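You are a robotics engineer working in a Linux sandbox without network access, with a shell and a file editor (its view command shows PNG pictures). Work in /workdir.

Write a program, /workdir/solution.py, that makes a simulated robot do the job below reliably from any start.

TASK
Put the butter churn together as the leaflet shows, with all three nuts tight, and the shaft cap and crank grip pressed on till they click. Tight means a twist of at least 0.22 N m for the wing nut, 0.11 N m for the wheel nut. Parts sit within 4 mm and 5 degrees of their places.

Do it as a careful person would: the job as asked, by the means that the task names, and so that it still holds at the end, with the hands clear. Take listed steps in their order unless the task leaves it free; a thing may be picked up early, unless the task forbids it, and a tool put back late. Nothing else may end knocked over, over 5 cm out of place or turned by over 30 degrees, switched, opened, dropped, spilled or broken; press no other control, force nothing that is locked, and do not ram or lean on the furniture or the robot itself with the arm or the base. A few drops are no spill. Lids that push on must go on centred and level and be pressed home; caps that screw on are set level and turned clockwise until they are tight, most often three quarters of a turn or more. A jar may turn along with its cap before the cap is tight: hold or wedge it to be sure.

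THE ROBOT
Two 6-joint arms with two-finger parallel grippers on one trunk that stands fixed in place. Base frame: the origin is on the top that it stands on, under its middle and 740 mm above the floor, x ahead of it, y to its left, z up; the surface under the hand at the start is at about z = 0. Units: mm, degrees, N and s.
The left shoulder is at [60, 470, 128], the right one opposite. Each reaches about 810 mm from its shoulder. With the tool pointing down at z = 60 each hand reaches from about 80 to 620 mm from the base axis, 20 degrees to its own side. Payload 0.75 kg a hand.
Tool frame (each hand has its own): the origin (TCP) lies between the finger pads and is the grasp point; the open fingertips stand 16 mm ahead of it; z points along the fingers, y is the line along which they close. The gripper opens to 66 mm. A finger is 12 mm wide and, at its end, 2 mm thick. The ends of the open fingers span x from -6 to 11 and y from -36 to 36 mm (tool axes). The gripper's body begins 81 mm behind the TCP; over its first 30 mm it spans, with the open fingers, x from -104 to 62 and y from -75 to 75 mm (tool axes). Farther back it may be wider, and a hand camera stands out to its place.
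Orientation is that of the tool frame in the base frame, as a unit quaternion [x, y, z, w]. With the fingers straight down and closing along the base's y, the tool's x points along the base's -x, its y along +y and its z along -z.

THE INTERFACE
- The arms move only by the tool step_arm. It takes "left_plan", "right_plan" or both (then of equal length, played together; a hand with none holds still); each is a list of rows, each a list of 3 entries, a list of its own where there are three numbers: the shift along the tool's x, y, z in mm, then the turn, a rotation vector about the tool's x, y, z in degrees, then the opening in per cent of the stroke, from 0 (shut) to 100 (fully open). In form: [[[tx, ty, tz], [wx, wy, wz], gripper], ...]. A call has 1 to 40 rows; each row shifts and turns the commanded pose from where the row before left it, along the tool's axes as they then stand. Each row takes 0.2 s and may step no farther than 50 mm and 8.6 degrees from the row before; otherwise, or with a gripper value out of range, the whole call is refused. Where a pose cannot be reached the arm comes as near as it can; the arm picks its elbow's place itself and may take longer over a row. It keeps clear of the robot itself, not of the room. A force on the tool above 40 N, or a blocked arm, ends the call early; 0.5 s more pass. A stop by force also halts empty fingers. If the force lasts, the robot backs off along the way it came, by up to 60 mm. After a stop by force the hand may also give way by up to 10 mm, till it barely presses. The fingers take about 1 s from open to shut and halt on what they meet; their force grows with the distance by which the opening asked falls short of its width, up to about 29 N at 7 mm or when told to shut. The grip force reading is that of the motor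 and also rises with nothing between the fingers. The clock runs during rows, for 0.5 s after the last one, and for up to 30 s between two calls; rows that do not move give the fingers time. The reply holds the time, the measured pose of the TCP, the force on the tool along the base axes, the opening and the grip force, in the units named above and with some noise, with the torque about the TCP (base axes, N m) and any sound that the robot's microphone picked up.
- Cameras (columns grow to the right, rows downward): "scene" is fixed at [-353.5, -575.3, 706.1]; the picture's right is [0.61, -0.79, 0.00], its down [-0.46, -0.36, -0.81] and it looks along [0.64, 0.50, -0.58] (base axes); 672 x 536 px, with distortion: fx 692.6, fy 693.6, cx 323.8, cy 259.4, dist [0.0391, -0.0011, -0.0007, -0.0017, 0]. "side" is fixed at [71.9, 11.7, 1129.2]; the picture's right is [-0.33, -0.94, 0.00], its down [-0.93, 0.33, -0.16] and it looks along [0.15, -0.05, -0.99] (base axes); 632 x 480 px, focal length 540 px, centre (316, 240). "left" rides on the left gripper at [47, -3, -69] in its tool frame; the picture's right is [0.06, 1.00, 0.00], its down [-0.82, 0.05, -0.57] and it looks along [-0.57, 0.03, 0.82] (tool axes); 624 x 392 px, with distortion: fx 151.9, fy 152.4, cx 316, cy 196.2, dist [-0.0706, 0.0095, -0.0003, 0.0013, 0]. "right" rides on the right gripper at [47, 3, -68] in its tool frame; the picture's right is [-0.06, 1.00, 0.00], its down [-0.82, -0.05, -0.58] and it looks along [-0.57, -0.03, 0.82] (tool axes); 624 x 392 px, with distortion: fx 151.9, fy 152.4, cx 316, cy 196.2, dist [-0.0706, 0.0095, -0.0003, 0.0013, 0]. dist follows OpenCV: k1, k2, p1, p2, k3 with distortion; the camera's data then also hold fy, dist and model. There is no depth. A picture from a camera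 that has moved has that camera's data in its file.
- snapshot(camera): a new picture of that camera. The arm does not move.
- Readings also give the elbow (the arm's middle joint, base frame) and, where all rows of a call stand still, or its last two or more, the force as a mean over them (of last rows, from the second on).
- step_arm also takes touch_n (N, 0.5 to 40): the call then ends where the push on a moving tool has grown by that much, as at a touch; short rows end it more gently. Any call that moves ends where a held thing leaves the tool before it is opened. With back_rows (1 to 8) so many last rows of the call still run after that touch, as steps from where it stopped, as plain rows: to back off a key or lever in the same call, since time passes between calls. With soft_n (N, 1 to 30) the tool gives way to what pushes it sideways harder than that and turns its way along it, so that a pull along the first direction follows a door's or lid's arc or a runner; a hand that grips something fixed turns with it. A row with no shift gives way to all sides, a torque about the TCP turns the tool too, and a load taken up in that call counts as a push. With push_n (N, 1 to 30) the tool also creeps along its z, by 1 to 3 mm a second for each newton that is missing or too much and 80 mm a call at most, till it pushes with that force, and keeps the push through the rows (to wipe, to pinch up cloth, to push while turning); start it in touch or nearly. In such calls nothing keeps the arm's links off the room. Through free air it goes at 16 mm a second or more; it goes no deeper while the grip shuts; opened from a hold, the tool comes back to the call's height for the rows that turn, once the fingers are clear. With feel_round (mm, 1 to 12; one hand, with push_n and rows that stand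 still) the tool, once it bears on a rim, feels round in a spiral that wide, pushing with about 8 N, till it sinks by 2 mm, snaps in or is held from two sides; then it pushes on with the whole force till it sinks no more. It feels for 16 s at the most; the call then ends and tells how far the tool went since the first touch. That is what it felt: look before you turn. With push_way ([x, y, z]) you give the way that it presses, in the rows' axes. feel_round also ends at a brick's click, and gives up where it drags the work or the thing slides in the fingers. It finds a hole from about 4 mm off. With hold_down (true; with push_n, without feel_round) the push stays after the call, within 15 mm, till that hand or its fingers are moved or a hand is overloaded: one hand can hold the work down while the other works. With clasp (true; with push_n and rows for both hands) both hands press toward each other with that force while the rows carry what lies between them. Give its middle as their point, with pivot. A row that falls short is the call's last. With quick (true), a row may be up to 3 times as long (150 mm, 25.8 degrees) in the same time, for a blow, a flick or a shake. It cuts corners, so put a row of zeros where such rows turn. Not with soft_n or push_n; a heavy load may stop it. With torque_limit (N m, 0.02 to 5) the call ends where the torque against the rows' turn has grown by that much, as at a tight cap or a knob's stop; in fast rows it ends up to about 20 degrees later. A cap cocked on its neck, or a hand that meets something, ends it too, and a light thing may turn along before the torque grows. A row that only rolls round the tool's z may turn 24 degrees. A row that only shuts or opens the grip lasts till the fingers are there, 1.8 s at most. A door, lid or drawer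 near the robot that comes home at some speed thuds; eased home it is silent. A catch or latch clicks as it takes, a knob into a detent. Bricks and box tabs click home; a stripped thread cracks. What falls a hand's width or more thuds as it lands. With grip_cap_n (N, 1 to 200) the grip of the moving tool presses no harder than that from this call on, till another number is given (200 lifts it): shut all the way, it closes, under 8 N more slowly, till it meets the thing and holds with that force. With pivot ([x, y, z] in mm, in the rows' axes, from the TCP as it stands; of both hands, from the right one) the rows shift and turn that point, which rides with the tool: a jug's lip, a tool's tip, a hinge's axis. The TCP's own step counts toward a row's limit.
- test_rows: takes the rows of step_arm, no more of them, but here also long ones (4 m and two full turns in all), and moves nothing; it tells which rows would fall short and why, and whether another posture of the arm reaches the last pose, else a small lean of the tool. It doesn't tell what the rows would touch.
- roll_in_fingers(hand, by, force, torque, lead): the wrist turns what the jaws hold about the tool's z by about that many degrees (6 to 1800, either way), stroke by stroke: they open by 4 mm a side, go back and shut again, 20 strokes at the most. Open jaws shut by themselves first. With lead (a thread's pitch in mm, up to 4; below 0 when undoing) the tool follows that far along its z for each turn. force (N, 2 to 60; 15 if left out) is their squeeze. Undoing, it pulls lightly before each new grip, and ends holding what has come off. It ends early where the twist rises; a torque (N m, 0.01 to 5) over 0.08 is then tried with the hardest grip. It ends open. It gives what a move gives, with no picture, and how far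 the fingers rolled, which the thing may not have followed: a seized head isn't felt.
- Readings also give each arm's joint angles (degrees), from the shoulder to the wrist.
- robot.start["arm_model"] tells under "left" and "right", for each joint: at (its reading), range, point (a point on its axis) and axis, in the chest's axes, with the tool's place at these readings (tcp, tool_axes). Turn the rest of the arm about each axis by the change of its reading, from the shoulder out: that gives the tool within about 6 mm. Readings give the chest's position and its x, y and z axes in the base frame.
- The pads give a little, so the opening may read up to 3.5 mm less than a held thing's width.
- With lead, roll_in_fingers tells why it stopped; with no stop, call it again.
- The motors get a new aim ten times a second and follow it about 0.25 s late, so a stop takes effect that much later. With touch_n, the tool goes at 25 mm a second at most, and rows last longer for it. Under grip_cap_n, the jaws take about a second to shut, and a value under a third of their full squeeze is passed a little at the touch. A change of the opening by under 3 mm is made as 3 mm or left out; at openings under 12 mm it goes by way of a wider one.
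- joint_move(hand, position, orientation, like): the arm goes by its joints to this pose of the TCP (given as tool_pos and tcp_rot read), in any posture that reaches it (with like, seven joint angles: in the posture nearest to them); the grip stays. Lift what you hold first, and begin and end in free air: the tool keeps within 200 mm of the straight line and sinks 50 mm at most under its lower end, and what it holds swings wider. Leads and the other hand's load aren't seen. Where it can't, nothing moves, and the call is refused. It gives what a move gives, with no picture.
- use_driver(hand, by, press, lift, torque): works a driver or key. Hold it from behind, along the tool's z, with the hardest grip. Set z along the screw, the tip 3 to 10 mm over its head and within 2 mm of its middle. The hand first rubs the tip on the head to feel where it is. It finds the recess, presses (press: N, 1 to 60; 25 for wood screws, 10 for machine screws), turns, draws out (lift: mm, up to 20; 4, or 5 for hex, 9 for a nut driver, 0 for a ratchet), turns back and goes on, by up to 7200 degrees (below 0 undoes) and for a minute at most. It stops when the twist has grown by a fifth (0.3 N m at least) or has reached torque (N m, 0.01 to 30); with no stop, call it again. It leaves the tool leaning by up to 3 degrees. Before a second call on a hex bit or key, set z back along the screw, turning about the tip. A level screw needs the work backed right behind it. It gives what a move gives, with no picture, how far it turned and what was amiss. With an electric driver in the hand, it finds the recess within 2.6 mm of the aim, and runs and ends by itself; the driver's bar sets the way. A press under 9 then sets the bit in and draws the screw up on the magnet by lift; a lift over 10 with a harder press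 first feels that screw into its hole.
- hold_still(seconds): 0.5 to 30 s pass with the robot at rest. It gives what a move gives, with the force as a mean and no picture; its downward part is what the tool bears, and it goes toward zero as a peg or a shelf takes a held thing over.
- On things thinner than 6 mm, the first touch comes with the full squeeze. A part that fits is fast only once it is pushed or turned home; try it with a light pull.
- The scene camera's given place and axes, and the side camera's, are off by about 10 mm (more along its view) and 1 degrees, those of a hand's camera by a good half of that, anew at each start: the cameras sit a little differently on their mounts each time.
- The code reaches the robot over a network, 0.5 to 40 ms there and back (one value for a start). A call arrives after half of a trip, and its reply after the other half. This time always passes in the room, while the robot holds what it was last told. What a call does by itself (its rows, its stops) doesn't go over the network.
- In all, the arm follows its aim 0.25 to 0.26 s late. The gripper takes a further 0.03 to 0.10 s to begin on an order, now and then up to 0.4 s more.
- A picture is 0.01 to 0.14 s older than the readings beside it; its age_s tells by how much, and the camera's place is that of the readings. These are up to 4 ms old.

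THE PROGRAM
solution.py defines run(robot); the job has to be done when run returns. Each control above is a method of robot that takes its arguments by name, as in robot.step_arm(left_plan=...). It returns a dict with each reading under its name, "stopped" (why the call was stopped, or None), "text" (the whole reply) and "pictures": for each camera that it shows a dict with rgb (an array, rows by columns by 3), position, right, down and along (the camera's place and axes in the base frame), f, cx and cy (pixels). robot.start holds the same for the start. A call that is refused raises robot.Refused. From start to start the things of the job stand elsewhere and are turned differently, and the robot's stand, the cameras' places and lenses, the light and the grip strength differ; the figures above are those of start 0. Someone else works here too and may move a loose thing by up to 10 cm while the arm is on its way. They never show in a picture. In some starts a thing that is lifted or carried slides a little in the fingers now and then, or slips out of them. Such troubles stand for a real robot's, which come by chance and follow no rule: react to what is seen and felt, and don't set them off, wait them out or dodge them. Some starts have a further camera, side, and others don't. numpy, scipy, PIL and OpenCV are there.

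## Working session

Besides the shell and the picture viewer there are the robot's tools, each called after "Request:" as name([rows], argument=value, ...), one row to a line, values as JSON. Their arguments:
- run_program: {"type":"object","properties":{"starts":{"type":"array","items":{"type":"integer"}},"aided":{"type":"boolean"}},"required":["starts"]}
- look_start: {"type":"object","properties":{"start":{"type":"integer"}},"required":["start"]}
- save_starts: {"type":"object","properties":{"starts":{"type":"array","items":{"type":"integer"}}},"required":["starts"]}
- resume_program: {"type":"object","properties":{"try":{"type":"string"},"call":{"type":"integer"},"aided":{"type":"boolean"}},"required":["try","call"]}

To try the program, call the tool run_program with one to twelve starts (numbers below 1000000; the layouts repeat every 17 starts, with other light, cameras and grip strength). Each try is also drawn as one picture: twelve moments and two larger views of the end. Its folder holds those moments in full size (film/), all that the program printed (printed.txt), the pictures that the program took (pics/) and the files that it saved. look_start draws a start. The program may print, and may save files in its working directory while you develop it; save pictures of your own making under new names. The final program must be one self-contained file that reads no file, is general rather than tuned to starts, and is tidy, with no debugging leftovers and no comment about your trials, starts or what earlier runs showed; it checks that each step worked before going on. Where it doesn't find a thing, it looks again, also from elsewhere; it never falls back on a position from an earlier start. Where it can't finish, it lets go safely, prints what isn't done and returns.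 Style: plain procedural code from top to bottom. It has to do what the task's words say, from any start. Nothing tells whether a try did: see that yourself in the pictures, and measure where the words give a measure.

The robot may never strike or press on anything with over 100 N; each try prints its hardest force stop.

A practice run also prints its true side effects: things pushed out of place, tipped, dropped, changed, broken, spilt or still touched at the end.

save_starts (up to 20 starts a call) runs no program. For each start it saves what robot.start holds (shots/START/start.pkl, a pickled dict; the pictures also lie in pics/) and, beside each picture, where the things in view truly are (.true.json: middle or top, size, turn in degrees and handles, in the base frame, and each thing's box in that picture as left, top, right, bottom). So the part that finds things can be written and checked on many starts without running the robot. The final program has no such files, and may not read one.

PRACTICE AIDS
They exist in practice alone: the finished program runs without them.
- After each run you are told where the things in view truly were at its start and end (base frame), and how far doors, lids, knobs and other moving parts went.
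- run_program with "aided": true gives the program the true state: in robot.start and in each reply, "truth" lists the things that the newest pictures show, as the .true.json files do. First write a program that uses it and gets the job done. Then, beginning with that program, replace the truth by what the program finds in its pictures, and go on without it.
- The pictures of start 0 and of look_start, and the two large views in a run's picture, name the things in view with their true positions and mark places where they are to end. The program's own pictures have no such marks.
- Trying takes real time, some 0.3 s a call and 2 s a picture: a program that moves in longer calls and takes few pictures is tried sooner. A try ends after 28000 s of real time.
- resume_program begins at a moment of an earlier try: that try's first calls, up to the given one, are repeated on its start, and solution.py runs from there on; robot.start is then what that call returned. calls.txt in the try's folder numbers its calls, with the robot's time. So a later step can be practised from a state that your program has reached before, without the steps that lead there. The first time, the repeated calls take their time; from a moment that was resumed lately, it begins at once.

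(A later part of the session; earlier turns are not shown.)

Request:
resume_program(try="014_start9", call=289, aided=true)

```text
start 9: the program ran to its end; ended at 474 s after 46 calls; force stops 0; side effects: ch lid is still touched; picture: runs/016_start9/film.png
truly, at the start (base frame, mm): churn base middle [330.0, 13.0, 74.0], turned -93.0 degrees; churn jar middle [329.0, 239.0, 56.0], turned -6.0 degrees; churn shaft middle [450.0, 180.0, 83.0], turned -90.0 degrees; churn paddle middle [545.0, 288.0, 15.0], turned -66.0 degrees; churn paddle middle [499.0, 448.0, 15.0], turned 19.0 degrees; seal ring middle [338.0, 422.0, 7.0], turned 133.0 degrees; churn lid middle [302.0, -211.0, 28.0], turned -90.0 degrees; small pinion middle [418.0, -346.0, 8.0], turned 45.0 degrees; spacer bush middle [430.0, -228.0, 6.0], turned 157.0 degrees; crank wheel middle [609.0, -457.0, 14.0], turned 40.0 degrees; cork stopper middle [221.0, 174.0, 13.0], turned 16.0 degrees; wing nut middle [448.0, -28.0, 8.0], turned 122.0 degrees; wing nut middle [511.0, -425.0, 8.0], turned 8.0 degrees; shaft cap middle [200.0, 292.0, 8.0], turned -69.0 degrees; wheel nut middle [593.0, -309.0, 11.0], turned -77.0 degrees; crank grip middle [130.0, -68.0, 10.0], turned 177.0 degrees
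truly, at the end (base frame, mm): churn base middle [310.0, 64.0, 74.0], turned -78.0 degrees; churn jar middle [310.0, 62.0, 66.0], turned -60.0 degrees; churn shaft middle [311.0, 63.0, 96.0], turned -88.0 degrees; churn paddle middle [310.0, 62.0, 62.0], turned 92.0 degrees; churn paddle middle [310.0, 63.0, 92.0], turned -88.0 degrees; seal ring middle [311.0, 62.0, 118.0], turned 91.0 degrees; churn lid middle [315.0, 65.0, 160.0], turned -79.0 degrees; small pinion middle [418.0, -346.0, 8.0], turned 45.0 degrees; spacer bush middle [430.0, -228.0, 6.0], turned 157.0 degrees; crank wheel middle [609.0, -457.0, 14.0], turned 40.0 degrees; cork stopper middle [221.0, 174.0, 13.0], turned 16.0 degrees; wing nut middle [448.0, -28.0, 8.0], turned 122.0 degrees; wing nut middle [511.0, -425.0, 8.0], turned 8.0 degrees; shaft cap middle [200.0, 292.0, 8.0], turned -69.0 degrees; wheel nut middle [593.0, -309.0, 11.0], turned -77.0 degrees; crank grip middle [130.0, -68.0, 10.0], turned 177.0 degrees
   fit#0 shaft n3 [311.1   62.26  16.01] d [ 0.05 -0.14  0.1 ] [ 0.16 -0.27  0.18] s 0.48
   [310.14  62.24 174.01] [('shaft', [310.0, 62.0, 96.0], -88.0, 0, [17.0, 175.0])]
   fit#1 base n3 [310.76  63.86   0.  ] d [-0.15 -0.11  0.  ] [ 0.    0.   -0.21] s 0.54
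   fetch lid right 30
   fit#2 lid n1 [ 297.86 -211.11    0.  ] d [-0.64 -0.11  0.  ] [ 0.    0.   -0.01] s 0.67
   at grasp [-0.2  -0.83  0.05]
   fit#3 lid n2 [ 297.8  -211.07    0.  ] d [-0.06  0.04  0.  ] [0.   0.   0.02] s 0.68
   opening 21.0 32.6
   fit#4 lid n1 [ 296.6  -213.06   26.08] d [-0.81  0.69  0.26] [ 0.33 -0.39 -6.25] s 0.68
[cp lid_up call 309 clock 451 real 13]
   fit#5 lid n1 [311.09  63.09 173.32] d [-0.04 -0.01  0.1 ] [ 0.01 -0.02 -0.38] s 0.72
   gauge [-0.6   0.18  0.11] miss [-0.07 -0.15 -1.49] part [-0.67  0.03 52.52] [('lid', [314.0, 63.0, 205.0], -78.0, 0, [177.0, 233.0])]
   entered [-0.16 -0.61 41.23] 49.010524078863284 [ 6.5 11.9  0.6]
   down [ 0.02 -0.41 30.74] [ 5.6 12.3  0.6] [('lid', [315.0, 63.0, 183.0], -78.0, 0, [155.0, 211.0])]
[cp lid_shaft call 321 clock 468 real 24]
   fit#6 lid n1 [311.24  62.3  155.72] d [-0.02  0.01  0.04] [ 0.08  0.01 -0.02] s 0.74
   [-0.47 -0.22  0.02] [-0.61 -2.03 30.78] [-0.05  0.16  0.13]
   [-0.51 -2.14 30.68] [-0.05  0.16  0.13]
   [ 0.34 -0.77 28.32] [ 0.36 -0.11  0.11] [4.  7.3 0.1] [('lid', [315.0, 64.0, 181.0], -78.0, 0, [152.0, 209.0])]
   [-0.02 -0.68 20.53] [ 0.51 -0.12  0.18] [4.2 7.3 1.6] [('lid', [315.0, 64.0, 173.0], -78.0, 0, [145.0, 201.0]), ('lid', [315.0, 64.0, 173.0], -78.0, 0, [145.0, 200.0])]
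   [-0.44 -1.02 12.38] [ 0.44 -0.27 -0.12] [4.7 7.4 0.3] [('lid', [315.0, 64.0, 165.0], -79.0, 0, [137.0, 193.0])]
   [-0.43 -0.15  7.81] [ 0.86 -0.38 -0.09] [2.9 7.1 2.1] [('lid', [315.0, 65.0, 160.0], -79.0, 0, [132.0, 188.0])]
[cp lid_down call 335 clock 474 real 33]
```

```bash
cd /workdir; ls; wc -l src/*.py dev/*.py; cat build.sh
```

```text
build.sh
dev
pics
runs
shots
solution.py
src
start0
tab.py
   212 src/a_core.py
   106 src/b_calib.py
   230 src/c_motion.py
   162 src/d_shapes.py
   140 src/e_fit.py
    93 src/f_hands.py
   250 src/g_handle.py
   114 src/h_seat.py
    11 dev/an1.py
    53 dev/an2.py
     9 dev/an3.py
    22 dev/arm.py
    43 dev/base0.py
    19 dev/cam.py
    47 dev/dims.py
    14 dev/kin.py
    17 dev/leaf.py
    75 dev/log.py
    10 dev/m1.py
    18 dev/m2.py
    18 dev/m3.py
    12 dev/m4.py
    14 dev/m5.py
    16 dev/m6.py
    16 dev/m7.py
    61 dev/main_close.py
     9 dev/mont.py
    53 dev/off.py
     5 dev/sf.py
   139 dev/sfm.py
    18 dev/t1.py
     4 dev/t10.py
    18 dev/t11.py
    19 dev/t12.py
     7 dev/t13.py
    14 dev/t14.py
     8 dev/t15.py
     8 dev/t16.py
    14 dev/t17.py
    10 dev/t18.py
    22 dev/t19.py
    12 dev/t2.py
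    12 dev/t3.py
     9 dev/t4.py
    10 dev/t5.py
    20 dev/t6.py
    10 dev/t7.py
     5 dev/t8.py
     6 dev/t9.py
  2214 total
#!/bin/bash
# ./build.sh            -> final;  ./build.sh dev/main.py [run tag] -> dev build (optionally with an embedded checkpoint)
cd /workdir
if [ -z "$1" ]; then cat src/*.py > solution.py; else
cat src/[a-y]_*.py dev/log.py $1 > solution.py
if [ -n "$2" ]; then python3 - "$2" "$3" >> solution.py <<'P'
import sys,zlib,base64,pickle,glob
f=glob.glob('/workdir/runs/%s*/cp_%s.pkl'%(sys.argv[1],sys.argv[2]))[0]; b=open(f,'rb').read()
print('\nSTATE=%r'%base64.b64encode(zlib.compress(b)))
print('resume',f.split('/')[-2],'call',pickle.loads(b)[0],file=sys.stderr)
P
else echo "STATE=None" >> solution.py; fi; fi
python3 -c "import ast;ast.parse(open('/workdir/solution.py').read())"
```

```bash
cd /workdir; cat src/a_core.py src/b_calib.py
```

```text
"""Assembles the butter churn in the order of its leaflet, with the two hand cameras as the only eyes."""
from types import SimpleNamespace as Record

import cv2
import numpy as np
from scipy import ndimage
from scipy.optimize import least_squares, linear_sum_assignment
from scipy.spatial.transform import Rotation

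HANDS = ("left", "right")
UP = np.array([0.0, 0.0, 1.0])
DEG = np.pi / 180
world = Record()


class Trouble(Exception):
    """A step did not go as it should."""


# ---------------------------------------------------------------- geometry

def rot(vector):
    """Rotation matrix of a rotation vector in degrees."""
    return cv2.Rodrigues(np.array(vector, float) * DEG)[0]


def rot_x(a):
    c, s = np.cos(a * DEG), np.sin(a * DEG)
    return np.array([[1, 0, 0], [0, c, -s], [0, s, c]])


def rot_y(a):
    c, s = np.cos(a * DEG), np.sin(a * DEG)
    return np.array([[c, 0, s], [0, 1, 0], [-s, 0, c]])


def rot_z(a):
    c, s = np.cos(a * DEG), np.sin(a * DEG)
    return np.array([[c, -s, 0], [s, c, 0], [0, 0, 1]])


def rot_vector(matrix):
    return Rotation.from_matrix(matrix).as_rotvec() / DEG


def norm(v):
    return np.linalg.norm(v, axis=-1)


def bearing(v):
    return np.arctan2(v[1], v[0]) / DEG


def wrap(angle, period=360):
    return (angle + period / 2) % period - period / 2


def polar(radius, angle, z=0.0):
    return np.array([radius * np.cos(angle * DEG), radius * np.sin(angle * DEG), z])


def at_height(p, z):
    return np.array([p[0], p[1], z], float)


def facing(yaw, pitch=0.0):
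    """Tool axes with the fingers down, the camera looking toward yaw, and the fingers swung that way by pitch."""
    return rot_z(yaw) @ rot_y(180 - pitch)


# ---------------------------------------------------------------- the arms

UPPER_ARM = np.array([59.55, 0.0, 300.0])
FOREARM, WRIST = 300.0, 199.8
FLANGE = rot_y(90)
JOINT_LOW = np.array([-168, -70, -74, -120, 14, -165])
JOINT_HIGH = np.array([168, 66, 80, 120, 121, 165])


def forward(q):
    """TCP, tool axes and elbow, from the shoulder, at six joint angles."""
    upper = rot_z(q[0]) @ rot_y(q[1])
    fore = upper @ rot_y(q[2])
    tool = fore @ rot_x(q[3]) @ rot_y(q[4]) @ rot_x(q[5]) @ FLANGE
    elbow = upper @ UPPER_ARM
    return elbow + FOREARM * fore[:, 0] + WRIST * tool[:, 2], tool, elbow


def inverse(p, axes):
    """Joint angles for a TCP given from the shoulder; the elbow is straight where it is out of reach."""
    w = p - WRIST * axes[:, 2]
    d, a, bend = norm(w), norm(UPPER_ARM), np.arctan2(UPPER_ARM[0], UPPER_ARM[2]) / DEG
    at_shoulder = np.arccos(np.clip((a * a + d * d - FOREARM ** 2) / (2 * a * d), -1, 1)) / DEG
    at_elbow = np.arccos(np.clip((a * a + FOREARM ** 2 - d * d) / (2 * a * FOREARM), -1, 1)) / DEG
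    q = [bearing(w), np.arctan2(norm(w[:2]), w[2]) / DEG - at_shoulder - bend, 90 - at_elbow + bend]
    m = (rot_z(q[0]) @ rot_y(q[1] + q[2])).T @ axes @ FLANGE.T
    wrist = [np.arctan2(m[1, 0], -m[2, 0]), np.arccos(np.clip(m[0, 0], -1, 1)), np.arctan2(m[0, 1], m[0, 2])]
    return np.r_[q, np.array(wrist) / DEG]


def true_pose(arm, q, errors=None):
    """Where the tool really is. errors: joint zeros, shift and tilt of the shoulder, turn and shift of the camera."""
    e = arm.errors if errors is None else errors
    p, axes, _ = forward(q + e[:6])
    tilt = rot([e[9], e[10], 0])
    return arm.shoulder + e[6:9] + tilt @ p, tilt @ axes


def joints_for(arm, p, axes):
    """The joint readings at which the tool really has this pose."""
    e = arm.errors
    tilt = rot([e[9], e[10], 0])
    return inverse(tilt.T @ (p - arm.shoulder - e[6:9]), tilt.T @ axes) - e[:6]


def take_readings(reply):
    world.reply = reply
    for arm in world.arms:
        arm.read = np.array(reply[arm.name + "_tool_pos"]) - arm.shoulder
        arm.q = inverse(arm.read, Rotation.from_quat(reply[arm.name + "_tcp_rot"]).as_matrix())
        arm.p, arm.axes = true_pose(arm, arm.q)
        arm.opening = reply[arm.name + "_opening"]
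        arm.force = np.array(reply[arm.name + "_contact_force"])


def set_up(robot):
    world.robot, world.arms = robot, []
    start = robot.start
    for name in HANDS:
        shoulder = np.array(start["chest position"]) + start["arm_model"][name]["point"][1]
        world.arms.append(Record(name=name, shoulder=shoulder, errors=np.zeros(17), grip=66.0, held=None,
                                 settled=(np.zeros(6), np.zeros(6))))
    take_readings(start)
    for arm in world.arms:
        arm.aim = arm.q.copy()
        camera, axes = start["pictures"][arm.name], forward(arm.q)[1]
        arm.mount_axes = axes.T @ picture_axes(camera)
        arm.mount = axes.T @ (np.array(camera["position"]) - arm.shoulder - arm.read)


# ---------------------------------------------------------------- cameras

def picture_axes(camera):
    u, _, v = np.linalg.svd(np.array([camera["right"], camera["down"], camera["along"]], float).T)
    return u @ v


def place_camera(view, errors=None):
    """Camera position and axes of a view under its arm's calibration."""
    arm = view.arm
    e = arm.errors if errors is None else errors
    view.p, view.axes = true_pose(arm, view.q, e)
    view.eye = view.p + view.axes @ (arm.mount + e[14:17])
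    view.frame = view.axes @ rot(e[11:14]) @ arm.mount_axes


def make_view(arm, camera):
    axes = picture_axes(camera) @ arm.mount_axes.T
    q = inverse(np.array(camera["position"]) - axes @ arm.mount - arm.shoulder, axes)
    matrix = np.array([[camera["f"], 0, camera["cx"]], [0, camera.get("fy", camera["f"]), camera["cy"]], [0, 0, 1]])
    view = Record(arm=arm, q=q, rgb=camera["rgb"], matrix=matrix, dist=np.array(camera.get("dist", [0] * 5), float),
                  opening=arm.opening)
    place_camera(view)
    return view


def look(arm):
    return make_view(arm, world.robot.snapshot(camera=arm.name)["pictures"][arm.name])


def project(view, points):
    """Pixels of points; those beside or behind the camera come out far off the picture."""
    c = (points - view.eye) @ view.frame
    depth = np.maximum(c[..., 2], 0.28 * norm(c[..., :2]) + 1e-6)
    x, y = c[..., 0] / depth, c[..., 1] / depth
    k1, k2, p1, p2, k3 = view.dist
    r = x * x + y * y
    u = view.matrix[0, 0] * (x * k + 2 * p1 * x * y + p2 * (r + 2 * x * x)) + view.matrix[0, 2]
    v = view.matrix[1, 1] * (y * k + p1 * (r + 2 * y * y) + 2 * p2 * x * y) + view.matrix[1, 2]
    return np.stack([u, v], -1)


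def camera_rays(view, pixels):
    flat = cv2.undistortPointsIter(np.array(pixels, float).reshape(-1, 1, 2), view.matrix, view.dist, None, None,
                                   (cv2.TERM_CRITERIA_COUNT, 40, 0)).reshape(-1, 2)
    return np.c_[flat, np.ones(len(flat))]


def on_level(view, rays, z=0.0):
    """Where rays of the camera meet the level z."""
    d = rays @ view.frame.T
    return view.eye + d * ((z - view.eye[2]) / d[:, 2:])


def sample(image, pixels, outside=0):
    """An image's values at an array of pixels."""
    flat = pixels.reshape(-1, 2).astype(np.float32)
    grid = np.zeros((-(-len(flat) // 512) * 512, 2), np.float32)
    grid[:len(flat)] = flat
    values = cv2.remap(image, grid.reshape(-1, 512, 2), None, cv2.INTER_LINEAR, borderValue=(outside,) * 4)
    return values.reshape(len(grid), -1)[:len(flat)].reshape(pixels.shape[:-1] + image.shape[2:])


def blur(image, sigma):
    return cv2.GaussianBlur(image, (0, 0), sigma)


def masked_blur(image, mask, sigma):
    return blur(image * mask, sigma) / (blur(mask, sigma) + 1e-4)


# ---------------------------------------------------------------- calibration on the grain of the table

CELL = 2.5
MAP_CORNER = np.array([-420.0, -760.0])
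MAP = np.dstack(np.meshgrid(np.arange(MAP_CORNER[0], 800, CELL), np.arange(MAP_CORNER[1], 760, CELL), [0.0],
                            indexing="ij")).astype(np.float32)
ERROR_SPREAD = np.r_[3, 1, 2, 3, 3, 3, 2, 2, 2, 0.3, 0.3, 0.35, 0.35, 0.35, 6, 6, 6]


def map_pixels(points):
    return (points[..., 1::-1] - MAP_CORNER[::-1]) / CELL


def find_table(view):
    """Marks the pixels that show bare table, and measures the table's colour."""
    logs = np.log(blur(view.rgb.astype(np.float32), 1.0) + 4)
    light = logs.mean(2)
    hue = logs - light[..., None]
    slope = np.hypot(cv2.Sobel(light, cv2.CV_32F, 1, 0), cv2.Sobel(light, cv2.CV_32F, 0, 1)) / 8
    spots = MAP[::4, ::4].reshape(-1, 3)
    spots = spots[(norm(spots - view.eye) < 1.5 * view.eye[2] + 60) & (norm(spots - [300, 0, 0]) < 560)]
    pixels = project(view, spots)
    pixels = pixels[sample(slope, pixels, 1) < 0.02]
    if len(pixels) < 20:
        pixels = np.argwhere(slope < 0.02)[::7, ::-1]
    lights, hues = sample(light, pixels), sample(hue, pixels)
    plain = (lights > np.percentile(lights, 85) - 0.7) & (norm(hues) < np.percentile(norm(hues), 25) + 0.15)
    if not plain.any():
        plain[:] = True
    view.table_light, view.table_hue = np.median(lights[plain]), np.median(hues[plain], 0)
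    bare = (abs(light - view.table_light) < 0.6) & (norm(hue - view.table_hue) < 0.06) & (slope < 0.024)
    view.bare = cv2.morphologyEx(bare.astype(np.uint8), cv2.MORPH_OPEN, np.ones((5, 5), np.uint8))


def table_grain(view):
    """The fine pattern of the table as the view shows it, laid out on the map, and where it is known."""
    pixels = project(view, MAP)
    pixels[norm(MAP - view.eye) > 2.2 * view.eye[2]] = -9
    known = cv2.erode(view.bare, np.ones((5, 5), np.uint8)).astype(np.float32)
    known = (sample(known, pixels) > 0.99).astype(np.float32)
    light = sample(np.log(view.rgb.astype(np.float32).mean(2) + 4), pixels)
    grain = masked_blur(light, known, 0.9) - masked_blur(light, known, 4.5)
    return np.clip(grain, -0.04, 0.04) * known, known


def match_grain(first, second, reach, half=12):
    """Pairs of table points, as two views place them, that show the same patch of grain."""
    (a, a_known), (b, b_known) = first, second
    size, edge = 2 * half + 1, half + reach
    shared = cv2.blur(a_known * b_known, (size, size))[edge:-edge:half + 4, edge:-edge:half + 4]
    pairs = []
    for i, j in np.argwhere(shared > 0.7) * (half + 4) + edge:
        inner, outer = np.s_[i - half:i + half + 1, j - half:j + half + 1], np.s_[i - edge:i + edge + 1, j - edge:j + edge + 1]
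        sums = [cv2.matchTemplate(u, v, cv2.TM_CCORR) for u, v in (
            (b[outer], a[inner]), (b[outer] ** 2, a_known[inner]), (b_known[outer], a[inner] ** 2))]
        score = sums[0] / np.sqrt(np.maximum(sums[1], 2e-3) * np.maximum(sums[2], 2e-3))
        u, v = np.unravel_index(score.argmax(), score.shape)
        if score[u, v] > 0.55 and 0 < u < 2 * reach and 0 < v < 2 * reach:
            pairs.append([[i, j], [i + u - reach + peak_offset(score[u - 1:u + 2, v]),
                                   j + v - reach + peak_offset(score[u, v - 1:v + 2])]])
    pairs = np.array(pairs, float).reshape(-1, 2, 2) * CELL + MAP_CORNER
    return np.concatenate([pairs, np.zeros((len(pairs), 2, 1))], 2)


def peak_offset(three):
    return 0.5 * (three[0] - three[2]) / np.minimum(three[0] + three[2] - 2 * three[1], -1e-9)


def calibrate(views, rounds):
    """Finds both arms' errors from the table patches that several views share; gives the median misfit in mm."""
    for reach, partners in rounds:
        grains = [table_grain(view) for view in views]
        coarse = np.array([known[::6, ::6].ravel() for _, known in grains])
        overlap = coarse @ coarse.T
        couples = set()
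        for i, view in enumerate(views):
            own = [j for j in np.argsort(-overlap[i]) if j != i and views[j].arm is view.arm]
            other = [j for j in np.argsort(-overlap[i]) if views[j].arm is not view.arm]
            couples |= {(min(i, j), max(i, j)) for j in own[:2 * partners:2] + other[:partners // 2]}
        links = []
        for i, j in sorted(couples):
            pairs = match_grain(grains[i], grains[j], reach)
            if len(pairs) > 3:
                links.append([(views[k], camera_rays(views[k], project(views[k], pairs[:, n])))
                              for n, k in enumerate((i, j))])
        if len(links) < len(views) / 2:
            raise Trouble("the table shows too little grain to calibrate on")

        def misfit(x):
            for view in views:
                place_camera(view, x[:17] if view.arm is world.arms[0] else x[17:])
            gaps = [on_level(*one) - on_level(*two) for one, two in links]
            return np.concatenate(gaps)[:, :2]

        spread = np.tile(ERROR_SPREAD, 2)
        x = np.concatenate([arm.errors for arm in world.arms])
        for scale in (reach, reach / 2, reach / 4, reach / 4):
            weight = 1 / np.sqrt(1 + (norm(misfit(x))[:, None] / scale) ** 2) / 2
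            x = least_squares(lambda y: np.r_[(weight * misfit(y)).ravel(), y / spread], x, max_nfev=3).x
        gap = np.median(norm(misfit(x)))
        for arm, errors in zip(world.arms, (x[:17], x[17:])):
            arm.errors = errors
    take_readings(world.reply)
    return gap
```

```bash
cd /workdir; cat src/c_motion.py src/d_shapes.py
```

```text
# ---------------------------------------------------------------- keeping clear

def rod(a, b, radius, spacing=None):
    """Balls (x, y, z, radius) along a line."""
    a, b = np.array(a, float), np.array(b, float)
    steps = int(norm(b - a) / (spacing or max(radius, 6))) + 2
    return np.c_[np.linspace(a, b, steps), np.full(steps, radius)]


def hoop(radius, z, thickness, centre=(0, 0)):
    """Balls round a level circle."""
    a = np.linspace(0, 2 * np.pi, int(2 * np.pi * radius / max(1.3 * thickness, 7)) + 3)[:-1]
    return np.c_[centre[0] + radius * np.cos(a), centre[1] + radius * np.sin(a), 0 * a + z, 0 * a + thickness]


def moved(balls, p, axes):
    return np.c_[balls[:, :3] @ axes.T + p, balls[:, 3]]


TRUNK = np.vstack([rod((-10, 0, 60), (-175, 0, 570), 34), hoop(30, 20, 28, (-10, 0)), hoop(20, 65, 28, (-10, 0))])


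def arm_balls(arm):
    elbow = arm.shoulder + forward(arm.q)[2]
    wrist = arm.p - WRIST * arm.axes[:, 2]
    hand = np.vstack([rod((-70, 0, -115), (25, 0, -105), 50), rod((0, -45, -95), (0, 45, -95), 42),
                      rod((0, -30, 0), (0, 30, 0), 20), rod((0, -35, -45), (0, 35, -45), 32)])
    return np.vstack([rod(arm.shoulder, elbow, 50), rod(elbow, wrist, 45), rod(wrist, wrist + 90 * arm.axes[:, 2], 45),
                      moved(hand, arm.p, arm.axes)])


def fixtures():
    balls = [TRUNK, world.leaflet_balls]
    for arm in world.arms:
        foot = arm.shoulder[:2]
        balls += [hoop(85, -5, 25, foot), hoop(40, 45, 40, foot), rod((*foot, 80), (*foot, 140), 60)]
    return np.vstack(balls)


def things(but=None):
    """The fixtures and all parts that lie about or are fitted, as balls."""
    skipped = [getattr(but, "stands_for", but)] + [arm.held for arm in world.arms]
    return np.vstack([fixtures()] + [moved(part.shape.balls, part.p, part.axes) for part in world.parts
                                     if part.found and not any(part is other for other in skipped)])


def obstacles(arm):
    """Everything that this arm must not touch, as balls."""
    return np.vstack([things()] + [arm_balls(other) for other in world.arms if other is not arm])


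def box_gap(points, low, high):
    d = np.maximum(np.array(low) - points, points - np.array(high))
    return norm(np.maximum(d, 0)) + np.minimum(d.max(1), 0)


def line_gap(points, a, b):
    t = np.clip((points - a) @ (b - a) / ((b - a) @ (b - a)), 0, 1)
    return norm(points - a - t[:, None] * (b - a))


def hand_gap(local, opening):
    """Distance of points, given in tool axes, from the hand."""
    x, y, z = local.T
    back = np.clip(16 - z, 0, 97)
    sides = np.c_[(abs(x) - 6 - 0.25 * back), np.maximum(opening / 2 - abs(y), 0.92 * (abs(y) - opening / 2 - 3 - 0.42 * back)),
                  np.maximum(z - 16, -81 - z)]
    fingers = norm(np.maximum(sides, 0)) + np.minimum(sides.max(1), 0)
    return np.minimum.reduce([fingers, box_gap(local, (-35, -75, -115), (35, 75, -81)),
                              box_gap(local, (-106, -40, -160), (35, 40, -81)),
                              box_gap(local, (30, -16, -110), (66, 16, -52)),
                              box_gap(local, (-45, -45, -235), (45, 45, -110))])


def clearance(arm, q, balls, opening=None, load=None):
    """The least distance of arm, hand and load (balls in tool axes) from the obstacles; of the hand's body from the table."""
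    p, axes = true_pose(arm, q)
    elbow, wrist = arm.shoulder + forward(q)[2], p - WRIST * axes[:, 2]
    tall = balls[(balls[:, 2] > 150) & (norm(balls[:, :2] - arm.shoulder[:2]) > 100)]
    links = np.minimum(line_gap(tall[:, :3], arm.shoulder, elbow) - 50, line_gap(tall[:, :3], elbow, wrist) - 42) - tall[:, 3]
    near = balls[norm(balls[:, :3] - (p + wrist) / 2) < 300]
    local = (near[:, :3] - p) @ axes
    corners = np.array([[35, 75, -81], [35, -75, -81], [-35, 75, -81], [-35, -75, -81], [-106, 40, -81], [-106, -40, -81],
                        [66, 16, -52], [66, -16, -52]])
    gaps = [links, hand_gap(local, arm.grip if opening is None else opening) - near[:, 3], corners @ axes[2] + p[2]]
    if load is not None:
        gaps.append((norm(local[:, None] - load[:, :3]) - near[:, 3:] - load[:, 3]).ravel())
    return np.concatenate(gaps).min()


def within_reach(arm, p, axes, stretch=596):
    q = joints_for(arm, p, axes)
    return (230 < norm(p - WRIST * axes[:, 2] - arm.shoulder) < stretch
            and (q > JOINT_LOW).all() and (q < JOINT_HIGH).all())


def load_balls(arm):
    return None if arm.held is None else moved(arm.held.shape.balls, arm.held.in_hand, arm.held.in_hand_axes)


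# ---------------------------------------------------------------- moving

STIFFNESS = np.array([43, 265, 227, 10, 37, 10.4]) * DEG
SLACK = np.array([0.25, 0.45, 0.45, 0.25, 0.2, 0.3])


def sag(q):
    """How far the joints hang from their aims under the arm's weight."""
    p, axes, elbow = forward(q)
    out = polar(1, q[0])
    return np.array([0, 0.0019 * (p - 100 * axes[:, 2]) @ out, 0.0016 * (p - 100 * axes[:, 2] - elbow) @ out, 0, 0, 0])


def percent(opening):
    return float(np.clip(opening / 0.66, 0, 100))


def rows_through(arm, aims, step=40.0):
    """Rows that take the arm's aim through these joint angles."""
    rows, last = [], arm.aim
    p0, axes0, _ = forward(last)
    for aim in aims:
        p1, axes1, _ = forward(aim)
        count = max(norm(p1 - p0) / step, norm(rot_vector(axes0.T @ axes1)) / 7.5, abs(aim - last).max() / 9)
        count = max(int(np.ceil(count * 1.1 - 0.1)), 1)
        for q in np.linspace(last, aim, count + 1)[1:]:
            p1, axes1, _ = forward(q)
            rows.append([(axes0.T @ (p1 - p0)).tolist(), rot_vector(axes0.T @ axes1).tolist(), percent(arm.grip)])
            p0, axes0 = p1, axes1
        last = aim
    return rows


def drive(arm, aims, step=40.0, still=0, **options):
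    """Takes the arm's aim through these joint angles; gives the reason if it was stopped."""
    rows = rows_through(arm, aims, step) + [[[0, 0, 0], [0, 0, 0], percent(arm.grip)]] * still
    for first in range(0, len(rows), 40):
        take_readings(world.robot.step_arm(**{arm.name + "_plan": rows[first:first + 40]}, **options))
        if world.reply["stopped"]:
            arm.aim = arm.q.copy()
            return world.reply["stopped"]
    if len(aims):
        arm.aim = np.array(aims[-1])
    return None


def reset_aim(arm):
    """Makes the arm's aim known again, where it stands in free air."""
    aim = arm.q - sag(arm.q)
    p, axes, _ = forward(aim)
    take_readings(world.robot.joint_move(hand=arm.name, position=(p + arm.shoulder).tolist(),
                                         orientation=Rotation.from_matrix(axes).as_quat().tolist(),
                                         like=world.reply[arm.name + "_joint angles"]))
    arm.aim = aim


def set_fingers(arm, opening, **options):
    arm.grip = opening
    return drive(arm, [], still=2, **options)


def line_of(arm, p0, axes0, p1, axes1, spacing=15.0):
    """Joint angles along a straight line of the tool."""
    turn = rot_vector(axes0.T @ axes1)
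    count = int(max(norm(p1 - p0) / spacing, norm(turn) / 7)) + 1
    return [joints_for(arm, p0 + t * (p1 - p0), axes0 @ rot(t * turn)) for t in np.linspace(0, 1, count + 1)[1:]]


def follow(arm, path, step=40.0, still=1, **options):
    """Moves the arm through these joint angles, with its sag and its joints' friction allowed for."""
    aims, last = [], arm.q
    for q in path:
        aims.append(q - sag(q) + SLACK * np.clip((q - last) / 0.15, -1, 1))
        last = q
    return drive(arm, aims, step, still, **options)


def raised(arm, q, z):
    """The way from a pose straight up to height z, drawn in toward the shoulder where the reach ends."""
    p, axes = true_pose(arm, q)
    path = []
    for level in np.linspace(p[2], z, int(max(z - p[2], 0) / 35) + 2)[1:] if z > p[2] + 1 else ():
        wrist = at_height(p, level) - WRIST * axes[:, 2] - arm.shoulder
        room = np.sqrt(max(592 ** 2 - wrist[2] ** 2, 1))
        path.append(joints_for(arm, at_height(p, level) - polar(max(norm(wrist[:2]) - room, 0), bearing(wrist)), axes))
    return path


def route(arm, start, goal, margin=14):
    """The lowest clear way between two sets of joint angles, or None."""
    balls, load = obstacles(arm), load_balls(arm)
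    ends = [(true_pose(arm, q)[0], clearance(arm, q, balls, load=load)) for q in (start, goal)]
    lowest = min(p[2] for p, _ in ends)

    def clear(q):
        p, axes = true_pose(arm, q)
        need = min([margin] + [min(gap - 2.5 + 0.3 * norm(p - end), max(gap, 0) - 2.5 + 0.1 * norm(p - end))
                               for end, gap in ends])
        bottom = p[2] - 22 if load is None else min(p[2] - 22, (load[:, :3] @ axes[2] - load[:, 3]).min() + p[2])
        return (clearance(arm, q, balls, load=load) > need and (q > JOINT_LOW - 4).all() and (q < JOINT_HIGH + 4).all()
                and (bottom > 18 or min(norm((p - end)[:2]) for end, _ in ends) < 8))

    for drawn_in in (False, True):
        for z in (0, *np.arange(lowest + 30, 400, 35)):
            corners = [start] + raised(arm, start, z)
            down = raised(arm, goal, z)[::-1] + [goal]
            if drawn_in:
                tucked = inverse(polar(270, 0, max(z, 200) - arm.shoulder[2]), facing(0))
                corners += [np.r_[corners[-1][0], tucked[1:5], corners[-1][5]], np.r_[down[0][0], tucked[1:5], down[0][5]]]
            corners += down
            path = []
            for a, b in zip(corners, corners[1:]):
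                count = int(max(norm(forward(a)[0] - forward(b)[0]) / 34, abs(a - b).max() / 6)) + 1
                path += list(np.linspace(a, b, count + 1)[1:])
            if all(clear(q) for q in path[::2]) and all(clear(q) for q in path[1::2]):
                return path
    return None


def travel(arm, p, axes):
    """Goes to a pose round the obstacles."""
    goal = joints_for(arm, p, axes)
    path = route(arm, arm.q, goal) or route(arm, arm.q, goal, margin=7)
    if path is None:
        raise Trouble("no clear way for the %s arm" % arm.name)
    stopped = follow(arm, path, 45)
    if stopped:
        raise Trouble(stopped)


# ---------------------------------------------------------------- the parts' shapes

def circle(radius, at=(0, 0)):
    a = np.linspace(0, 2 * np.pi, 97)[:-1]
    return np.c_[np.cos(a), np.sin(a)] * radius + at


def rounded(length, width, corner=0.0):
    """Outline of a rectangle with round corners."""
    quarter = circle(corner)[:25:4] + [length / 2 - corner, width / 2 - corner]
    return np.vstack([quarter, quarter[::-1] * [-1, 1], -quarter, quarter[::-1] * [1, -1]])


def repeated(piece, count):
    """Outline made of a piece that repeats round the middle."""
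    return np.vstack([np.array(piece) @ rot_z(360 * k / count)[:2, :2].T for k in range(count)])


def filled(outlines, cell):
    """A raster of the area within some outlines, with the origin in its middle."""
    half = int(max(abs(o).max() for o in outlines) / cell) + 3
    raster = np.zeros((2 * half + 1, 2 * half + 1), np.uint8)
    for outline in outlines:
        cv2.fillPoly(raster, [np.round((outline[:, ::-1] / cell + half) * 16).astype(np.int32)], 1, shift=4)
    return raster, half


def joined(*outlines):
    raster, half = filled(outlines, 0.1)
    contour = cv2.findContours(raster, cv2.RETR_EXTERNAL, cv2.CHAIN_APPROX_NONE)[0][0]
    return (cv2.approxPolyDP(contour, 1.2, True)[:, 0, ::-1] - half) * 0.1


def slab(outline, low, high, hole=False, axes=np.eye(3), rims=(True, True)):
    """An outline drawn out between two heights."""
    raster, half = filled([outline], 0.25)
    depth = cv2.distanceTransform(raster, cv2.DIST_L2, 3) - cv2.distanceTransform(1 - raster, cv2.DIST_L2, 3)
    return Record(outline=outline, low=low, high=high, hole=hole, axes=axes, rims=rims, depth=depth * 0.25, half=half,
                  profile=None)


def turned(profile, at=(0, 0), hole=False, rims=(True, True)):
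    """A round piece, from its radius at rising heights."""
    profile = np.array(profile, float)
    return Record(profile=profile, at=np.array(at, float), low=profile[0, 0], high=profile[-1, 0], hole=hole,
                  axes=np.eye(3), rims=rims)


def disc(radius, low, high, at=(0, 0), hole=False, rims=(True, True)):
    return turned([(low, radius), (high, radius)], at, hole, rims)


def depth_in(piece, points):
    """How far points lie inside a piece; negative outside."""
    local = points @ piece.axes
    if piece.profile is None:
        index = np.clip(np.round(local[:, :2] / 0.25).astype(int) + piece.half, 0, 2 * piece.half)
        across = piece.depth[index[:, 0], index[:, 1]]
    else:
        across = np.interp(local[:, 2], *piece.profile.T) - norm(local[:, :2] - piece.at)
    return across if piece.hole else np.minimum(across, np.minimum(local[:, 2] - piece.low, piece.high - local[:, 2]))


def inside(shape, points):
    solid = np.zeros(len(points), bool)
    near = np.flatnonzero((norm(points[:, :2]) < shape.radius) & (points[:, 2] > 0) & (points[:, 2] < shape.height))
    points = points[near]
    for piece in shape.pieces:
        if piece.hole:
            solid[near] &= ~((depth_in(piece, points) > -0.4) & (points[:, 2] >= piece.low) & (points[:, 2] <= piece.high))
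        else:
            solid[near] |= depth_in(piece, points) > 0.4
    return solid


def along_outline(outline, spacing):
    """Evenly spaced points of an outline, with its direction there."""
    closed = np.vstack([outline, outline[:1]])
    run = np.r_[0, np.cumsum(norm(np.diff(closed, axis=0)))]
    marks = np.arange(0.4, run[-1] - 0.3, spacing)
    ahead, behind = (np.c_[np.interp(marks + d, run, closed[:, 0]), np.interp(marks + d, run, closed[:, 1])] for d in (0.3, -0.3))
    return (ahead + behind) / 2, (ahead - behind) / norm(ahead - behind)[:, None]


def make_shape(pieces, spacing, period=0, clear=False):
    """A part's edges (point, direction), round flanks (axis point, radius, slope) and balls. period: its symmetry."""
    edges, flanks, balls = [np.zeros((0, 6))], [np.zeros((0, 5))], []
    for piece in pieces:
        round_piece = piece.profile is not None
        rims = [circle(r, piece.at) for r in piece.profile[[0, -1], 1]] if round_piece else [piece.outline] * 2
        for outline, z, shown in zip(rims, (piece.low, piece.high), piece.rims):
            xy, way = along_outline(outline, min(spacing, np.ptp(outline) / 6))
            if shown:
                edges.append(np.c_[np.c_[xy, np.full(len(xy), z)] @ piece.axes.T, np.c_[way, 0 * way[:, 0]] @ piece.axes.T])
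        if piece.hole:
            continue
        levels = np.arange(piece.low + 1, piece.high - 0.9, spacing)
        if round_piece:
            radii = [np.interp(levels + d, *piece.profile.T) for d in (0, 0.5, -0.5)]
            flanks.append(np.c_[np.tile(piece.at, (len(levels), 1)), levels, radii[0], radii[1] - radii[2]])
        elif len(piece.outline) == 4:
            edges += [np.c_[np.tile(corner, (len(levels), 1)), levels, np.tile(UP, (len(levels), 1))] for corner in piece.outline]
        widest = max(rims, key=np.ptp)
        if np.ptp(widest, axis=0).max() < 16:
            balls.append(rod((*widest.mean(0), piece.low + 2), (*widest.mean(0), piece.high - 2), np.ptp(widest[:, 0]) / 2))
        else:
            xy = along_outline(widest, 7)[0]
            for z in np.arange(piece.high - 1, piece.low, -14):
                balls.append(np.c_[np.c_[xy, np.full(len(xy), z)] @ piece.axes.T, np.full(len(xy), 1.5)])
    edges, balls = np.vstack(edges), np.vstack(balls)
    return Record(pieces=[] if clear else pieces, edges=edges, flanks=np.vstack(flanks), balls=balls, period=period,
                  radius=norm(balls[:, :2]).max() + 4, height=max((p.high for p in pieces if p.axes[2, 2] > 0.9)) + 10)


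def square(side):
    return repeated([(side / 2, side / 2)], 4)


def gear(teeth, root, tip, root_width, middle_width, tip_width):
    flank = np.array([(root, root_width / 2), (0.45 * root + 0.55 * tip, middle_width / 2), (tip, tip_width / 2)])
    return repeated(np.vstack([flank * [1, -1], flank[::-1]]), teeth)


STUD, AXLE, CORK_HOLE, CRANK = 72.0, 50.0, -33.0, 29.0
TOP, BOTTOM, NEITHER = (False, True), (True, False), (False, False)


def make_shapes():
    ends = ((STUD, 0), (-STUD, 0))
    wing = np.array([(7.5, 3), (15.7, 6.2), (18, 15.5), (17.2, 18.2), (14, 19.8), (10.5, 19.4), (6.5, 11)])
    return {
        "base": make_shape([slab(rounded(190, 130, 14), 0, 10), disc(59, 10, 15.5, rims=TOP), disc(55, 10, 15.5, hole=True, rims=TOP)]
                           + [piece for at in ends for piece in (
                               disc(7, 10, 13, at, rims=TOP), disc(3.7, 13, 148, at, rims=TOP))], 5, 180),
        "jar": make_shape([disc(52, 0, 112), disc(49, 4, 112, hole=True, rims=TOP), disc(11, 4, 31.5, rims=TOP),
                           disc(6.6, 30, 31.5, hole=True, rims=TOP)], 5, clear=True),
        "holder": make_shape([disc(22, 0, 26)], 3),
        "shaft": make_shape([disc(3.5, 0, 25, rims=BOTTOM), disc(9, 25, 29), slab(square(8), 29, 94, rims=NEITHER),
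                             disc(3.5, 96, 136, rims=NEITHER), slab(square(5), 136, 151, rims=NEITHER),
                             disc(2, 152, 158, rims=TOP)], 2, 90),
        "paddle": make_shape([slab(repeated([(10.8, -3), (40.8, -3), (40.8, 3), (10.8, 3), (10.8, 10.8)], 4), 0, 30),
                              slab(square(8.7), 0, 30, hole=True, rims=TOP)], 3, 90),
        "seal": make_shape([disc(48, 0, 11, rims=BOTTOM), disc(55, 11, 14), disc(43.4, 0, 14, hole=True)], 4),
        "lid": make_shape([slab(joined(circle(58.3), rounded(172, 30, 8), circle(15, (0, AXLE))), 0, 14), disc(12, 14, 26),
                           disc(3.7, 14, 47, (0, AXLE)), disc(2.7, 47, 55, (0, AXLE), rims=TOP), disc(3.9, 0, 26, hole=True, rims=TOP),
                           disc(9.6, 0, 14, (0, CORK_HOLE), True, TOP)] + [disc(4.6, 0, 14, at, True, TOP) for at in ends], 4, 360),
        "wing nut": make_shape([disc(7.8, 0, 11.3), slab(wing, -2, 2, axes=rot_x(90)), slab(wing * [-1, 1], -2, 2, axes=rot_x(90)),
                                disc(4.4, 0, 11.3, hole=True)], 1.2, 180),
        "cork": make_shape([turned([(0, 8.2), (2, 9.2), (11, 9.2)], rims=BOTTOM), disc(12.9, 11, 25.3)], 1.5),
        "pinion": make_shape([slab(gear(10, 9, 13.8, 3.8, 3, 1.5) @ rot_z(18)[:2, :2].T, 0, 9.7), disc(8, 9.7, 16, rims=TOP),
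                              slab(square(5.9), 0, 16, hole=True, rims=TOP)], 1.2, 180),
        "cap": make_shape([turned([(0, 8), (12.5, 8), (14.2, 7.2)])], 1.2),
        "spacer": make_shape([disc(9.4, 0, 12), disc(4.4, 0, 12, hole=True)], 1.2),
        "wheel": make_shape([slab(gear(32, 35.5, 40.3, 5, 3.4, 1.4) @ rot_z(5.625)[:2, :2].T, 0, 10, rims=TOP), disc(11, 10, 19),
                             disc(7, 10, 12, (CRANK, 0), rims=TOP), disc(2.8, 12, 27, (CRANK, 0), rims=TOP),
                             disc(3.9, 0, 19, hole=True, rims=TOP)], 2, 360),
        "wheel nut": make_shape([disc(7.8, 0, 11, rims=BOTTOM), slab(repeated([polar(12.2, 0)[:2], polar(11, 22.5)[:2]], 8), 11, 21.5)], 1.2, 45),
        "grip": make_shape([turned([(0, 7.5), (24, 7.5), (29, 8.5), (36, 10.2), (42, 10.3), (45.5, 9.5), (47.5, 7.5), (48, 5)], rims=BOTTOM),
                            disc(3.5, 0, 15, hole=True, rims=BOTTOM)], 1.5),
    }
```

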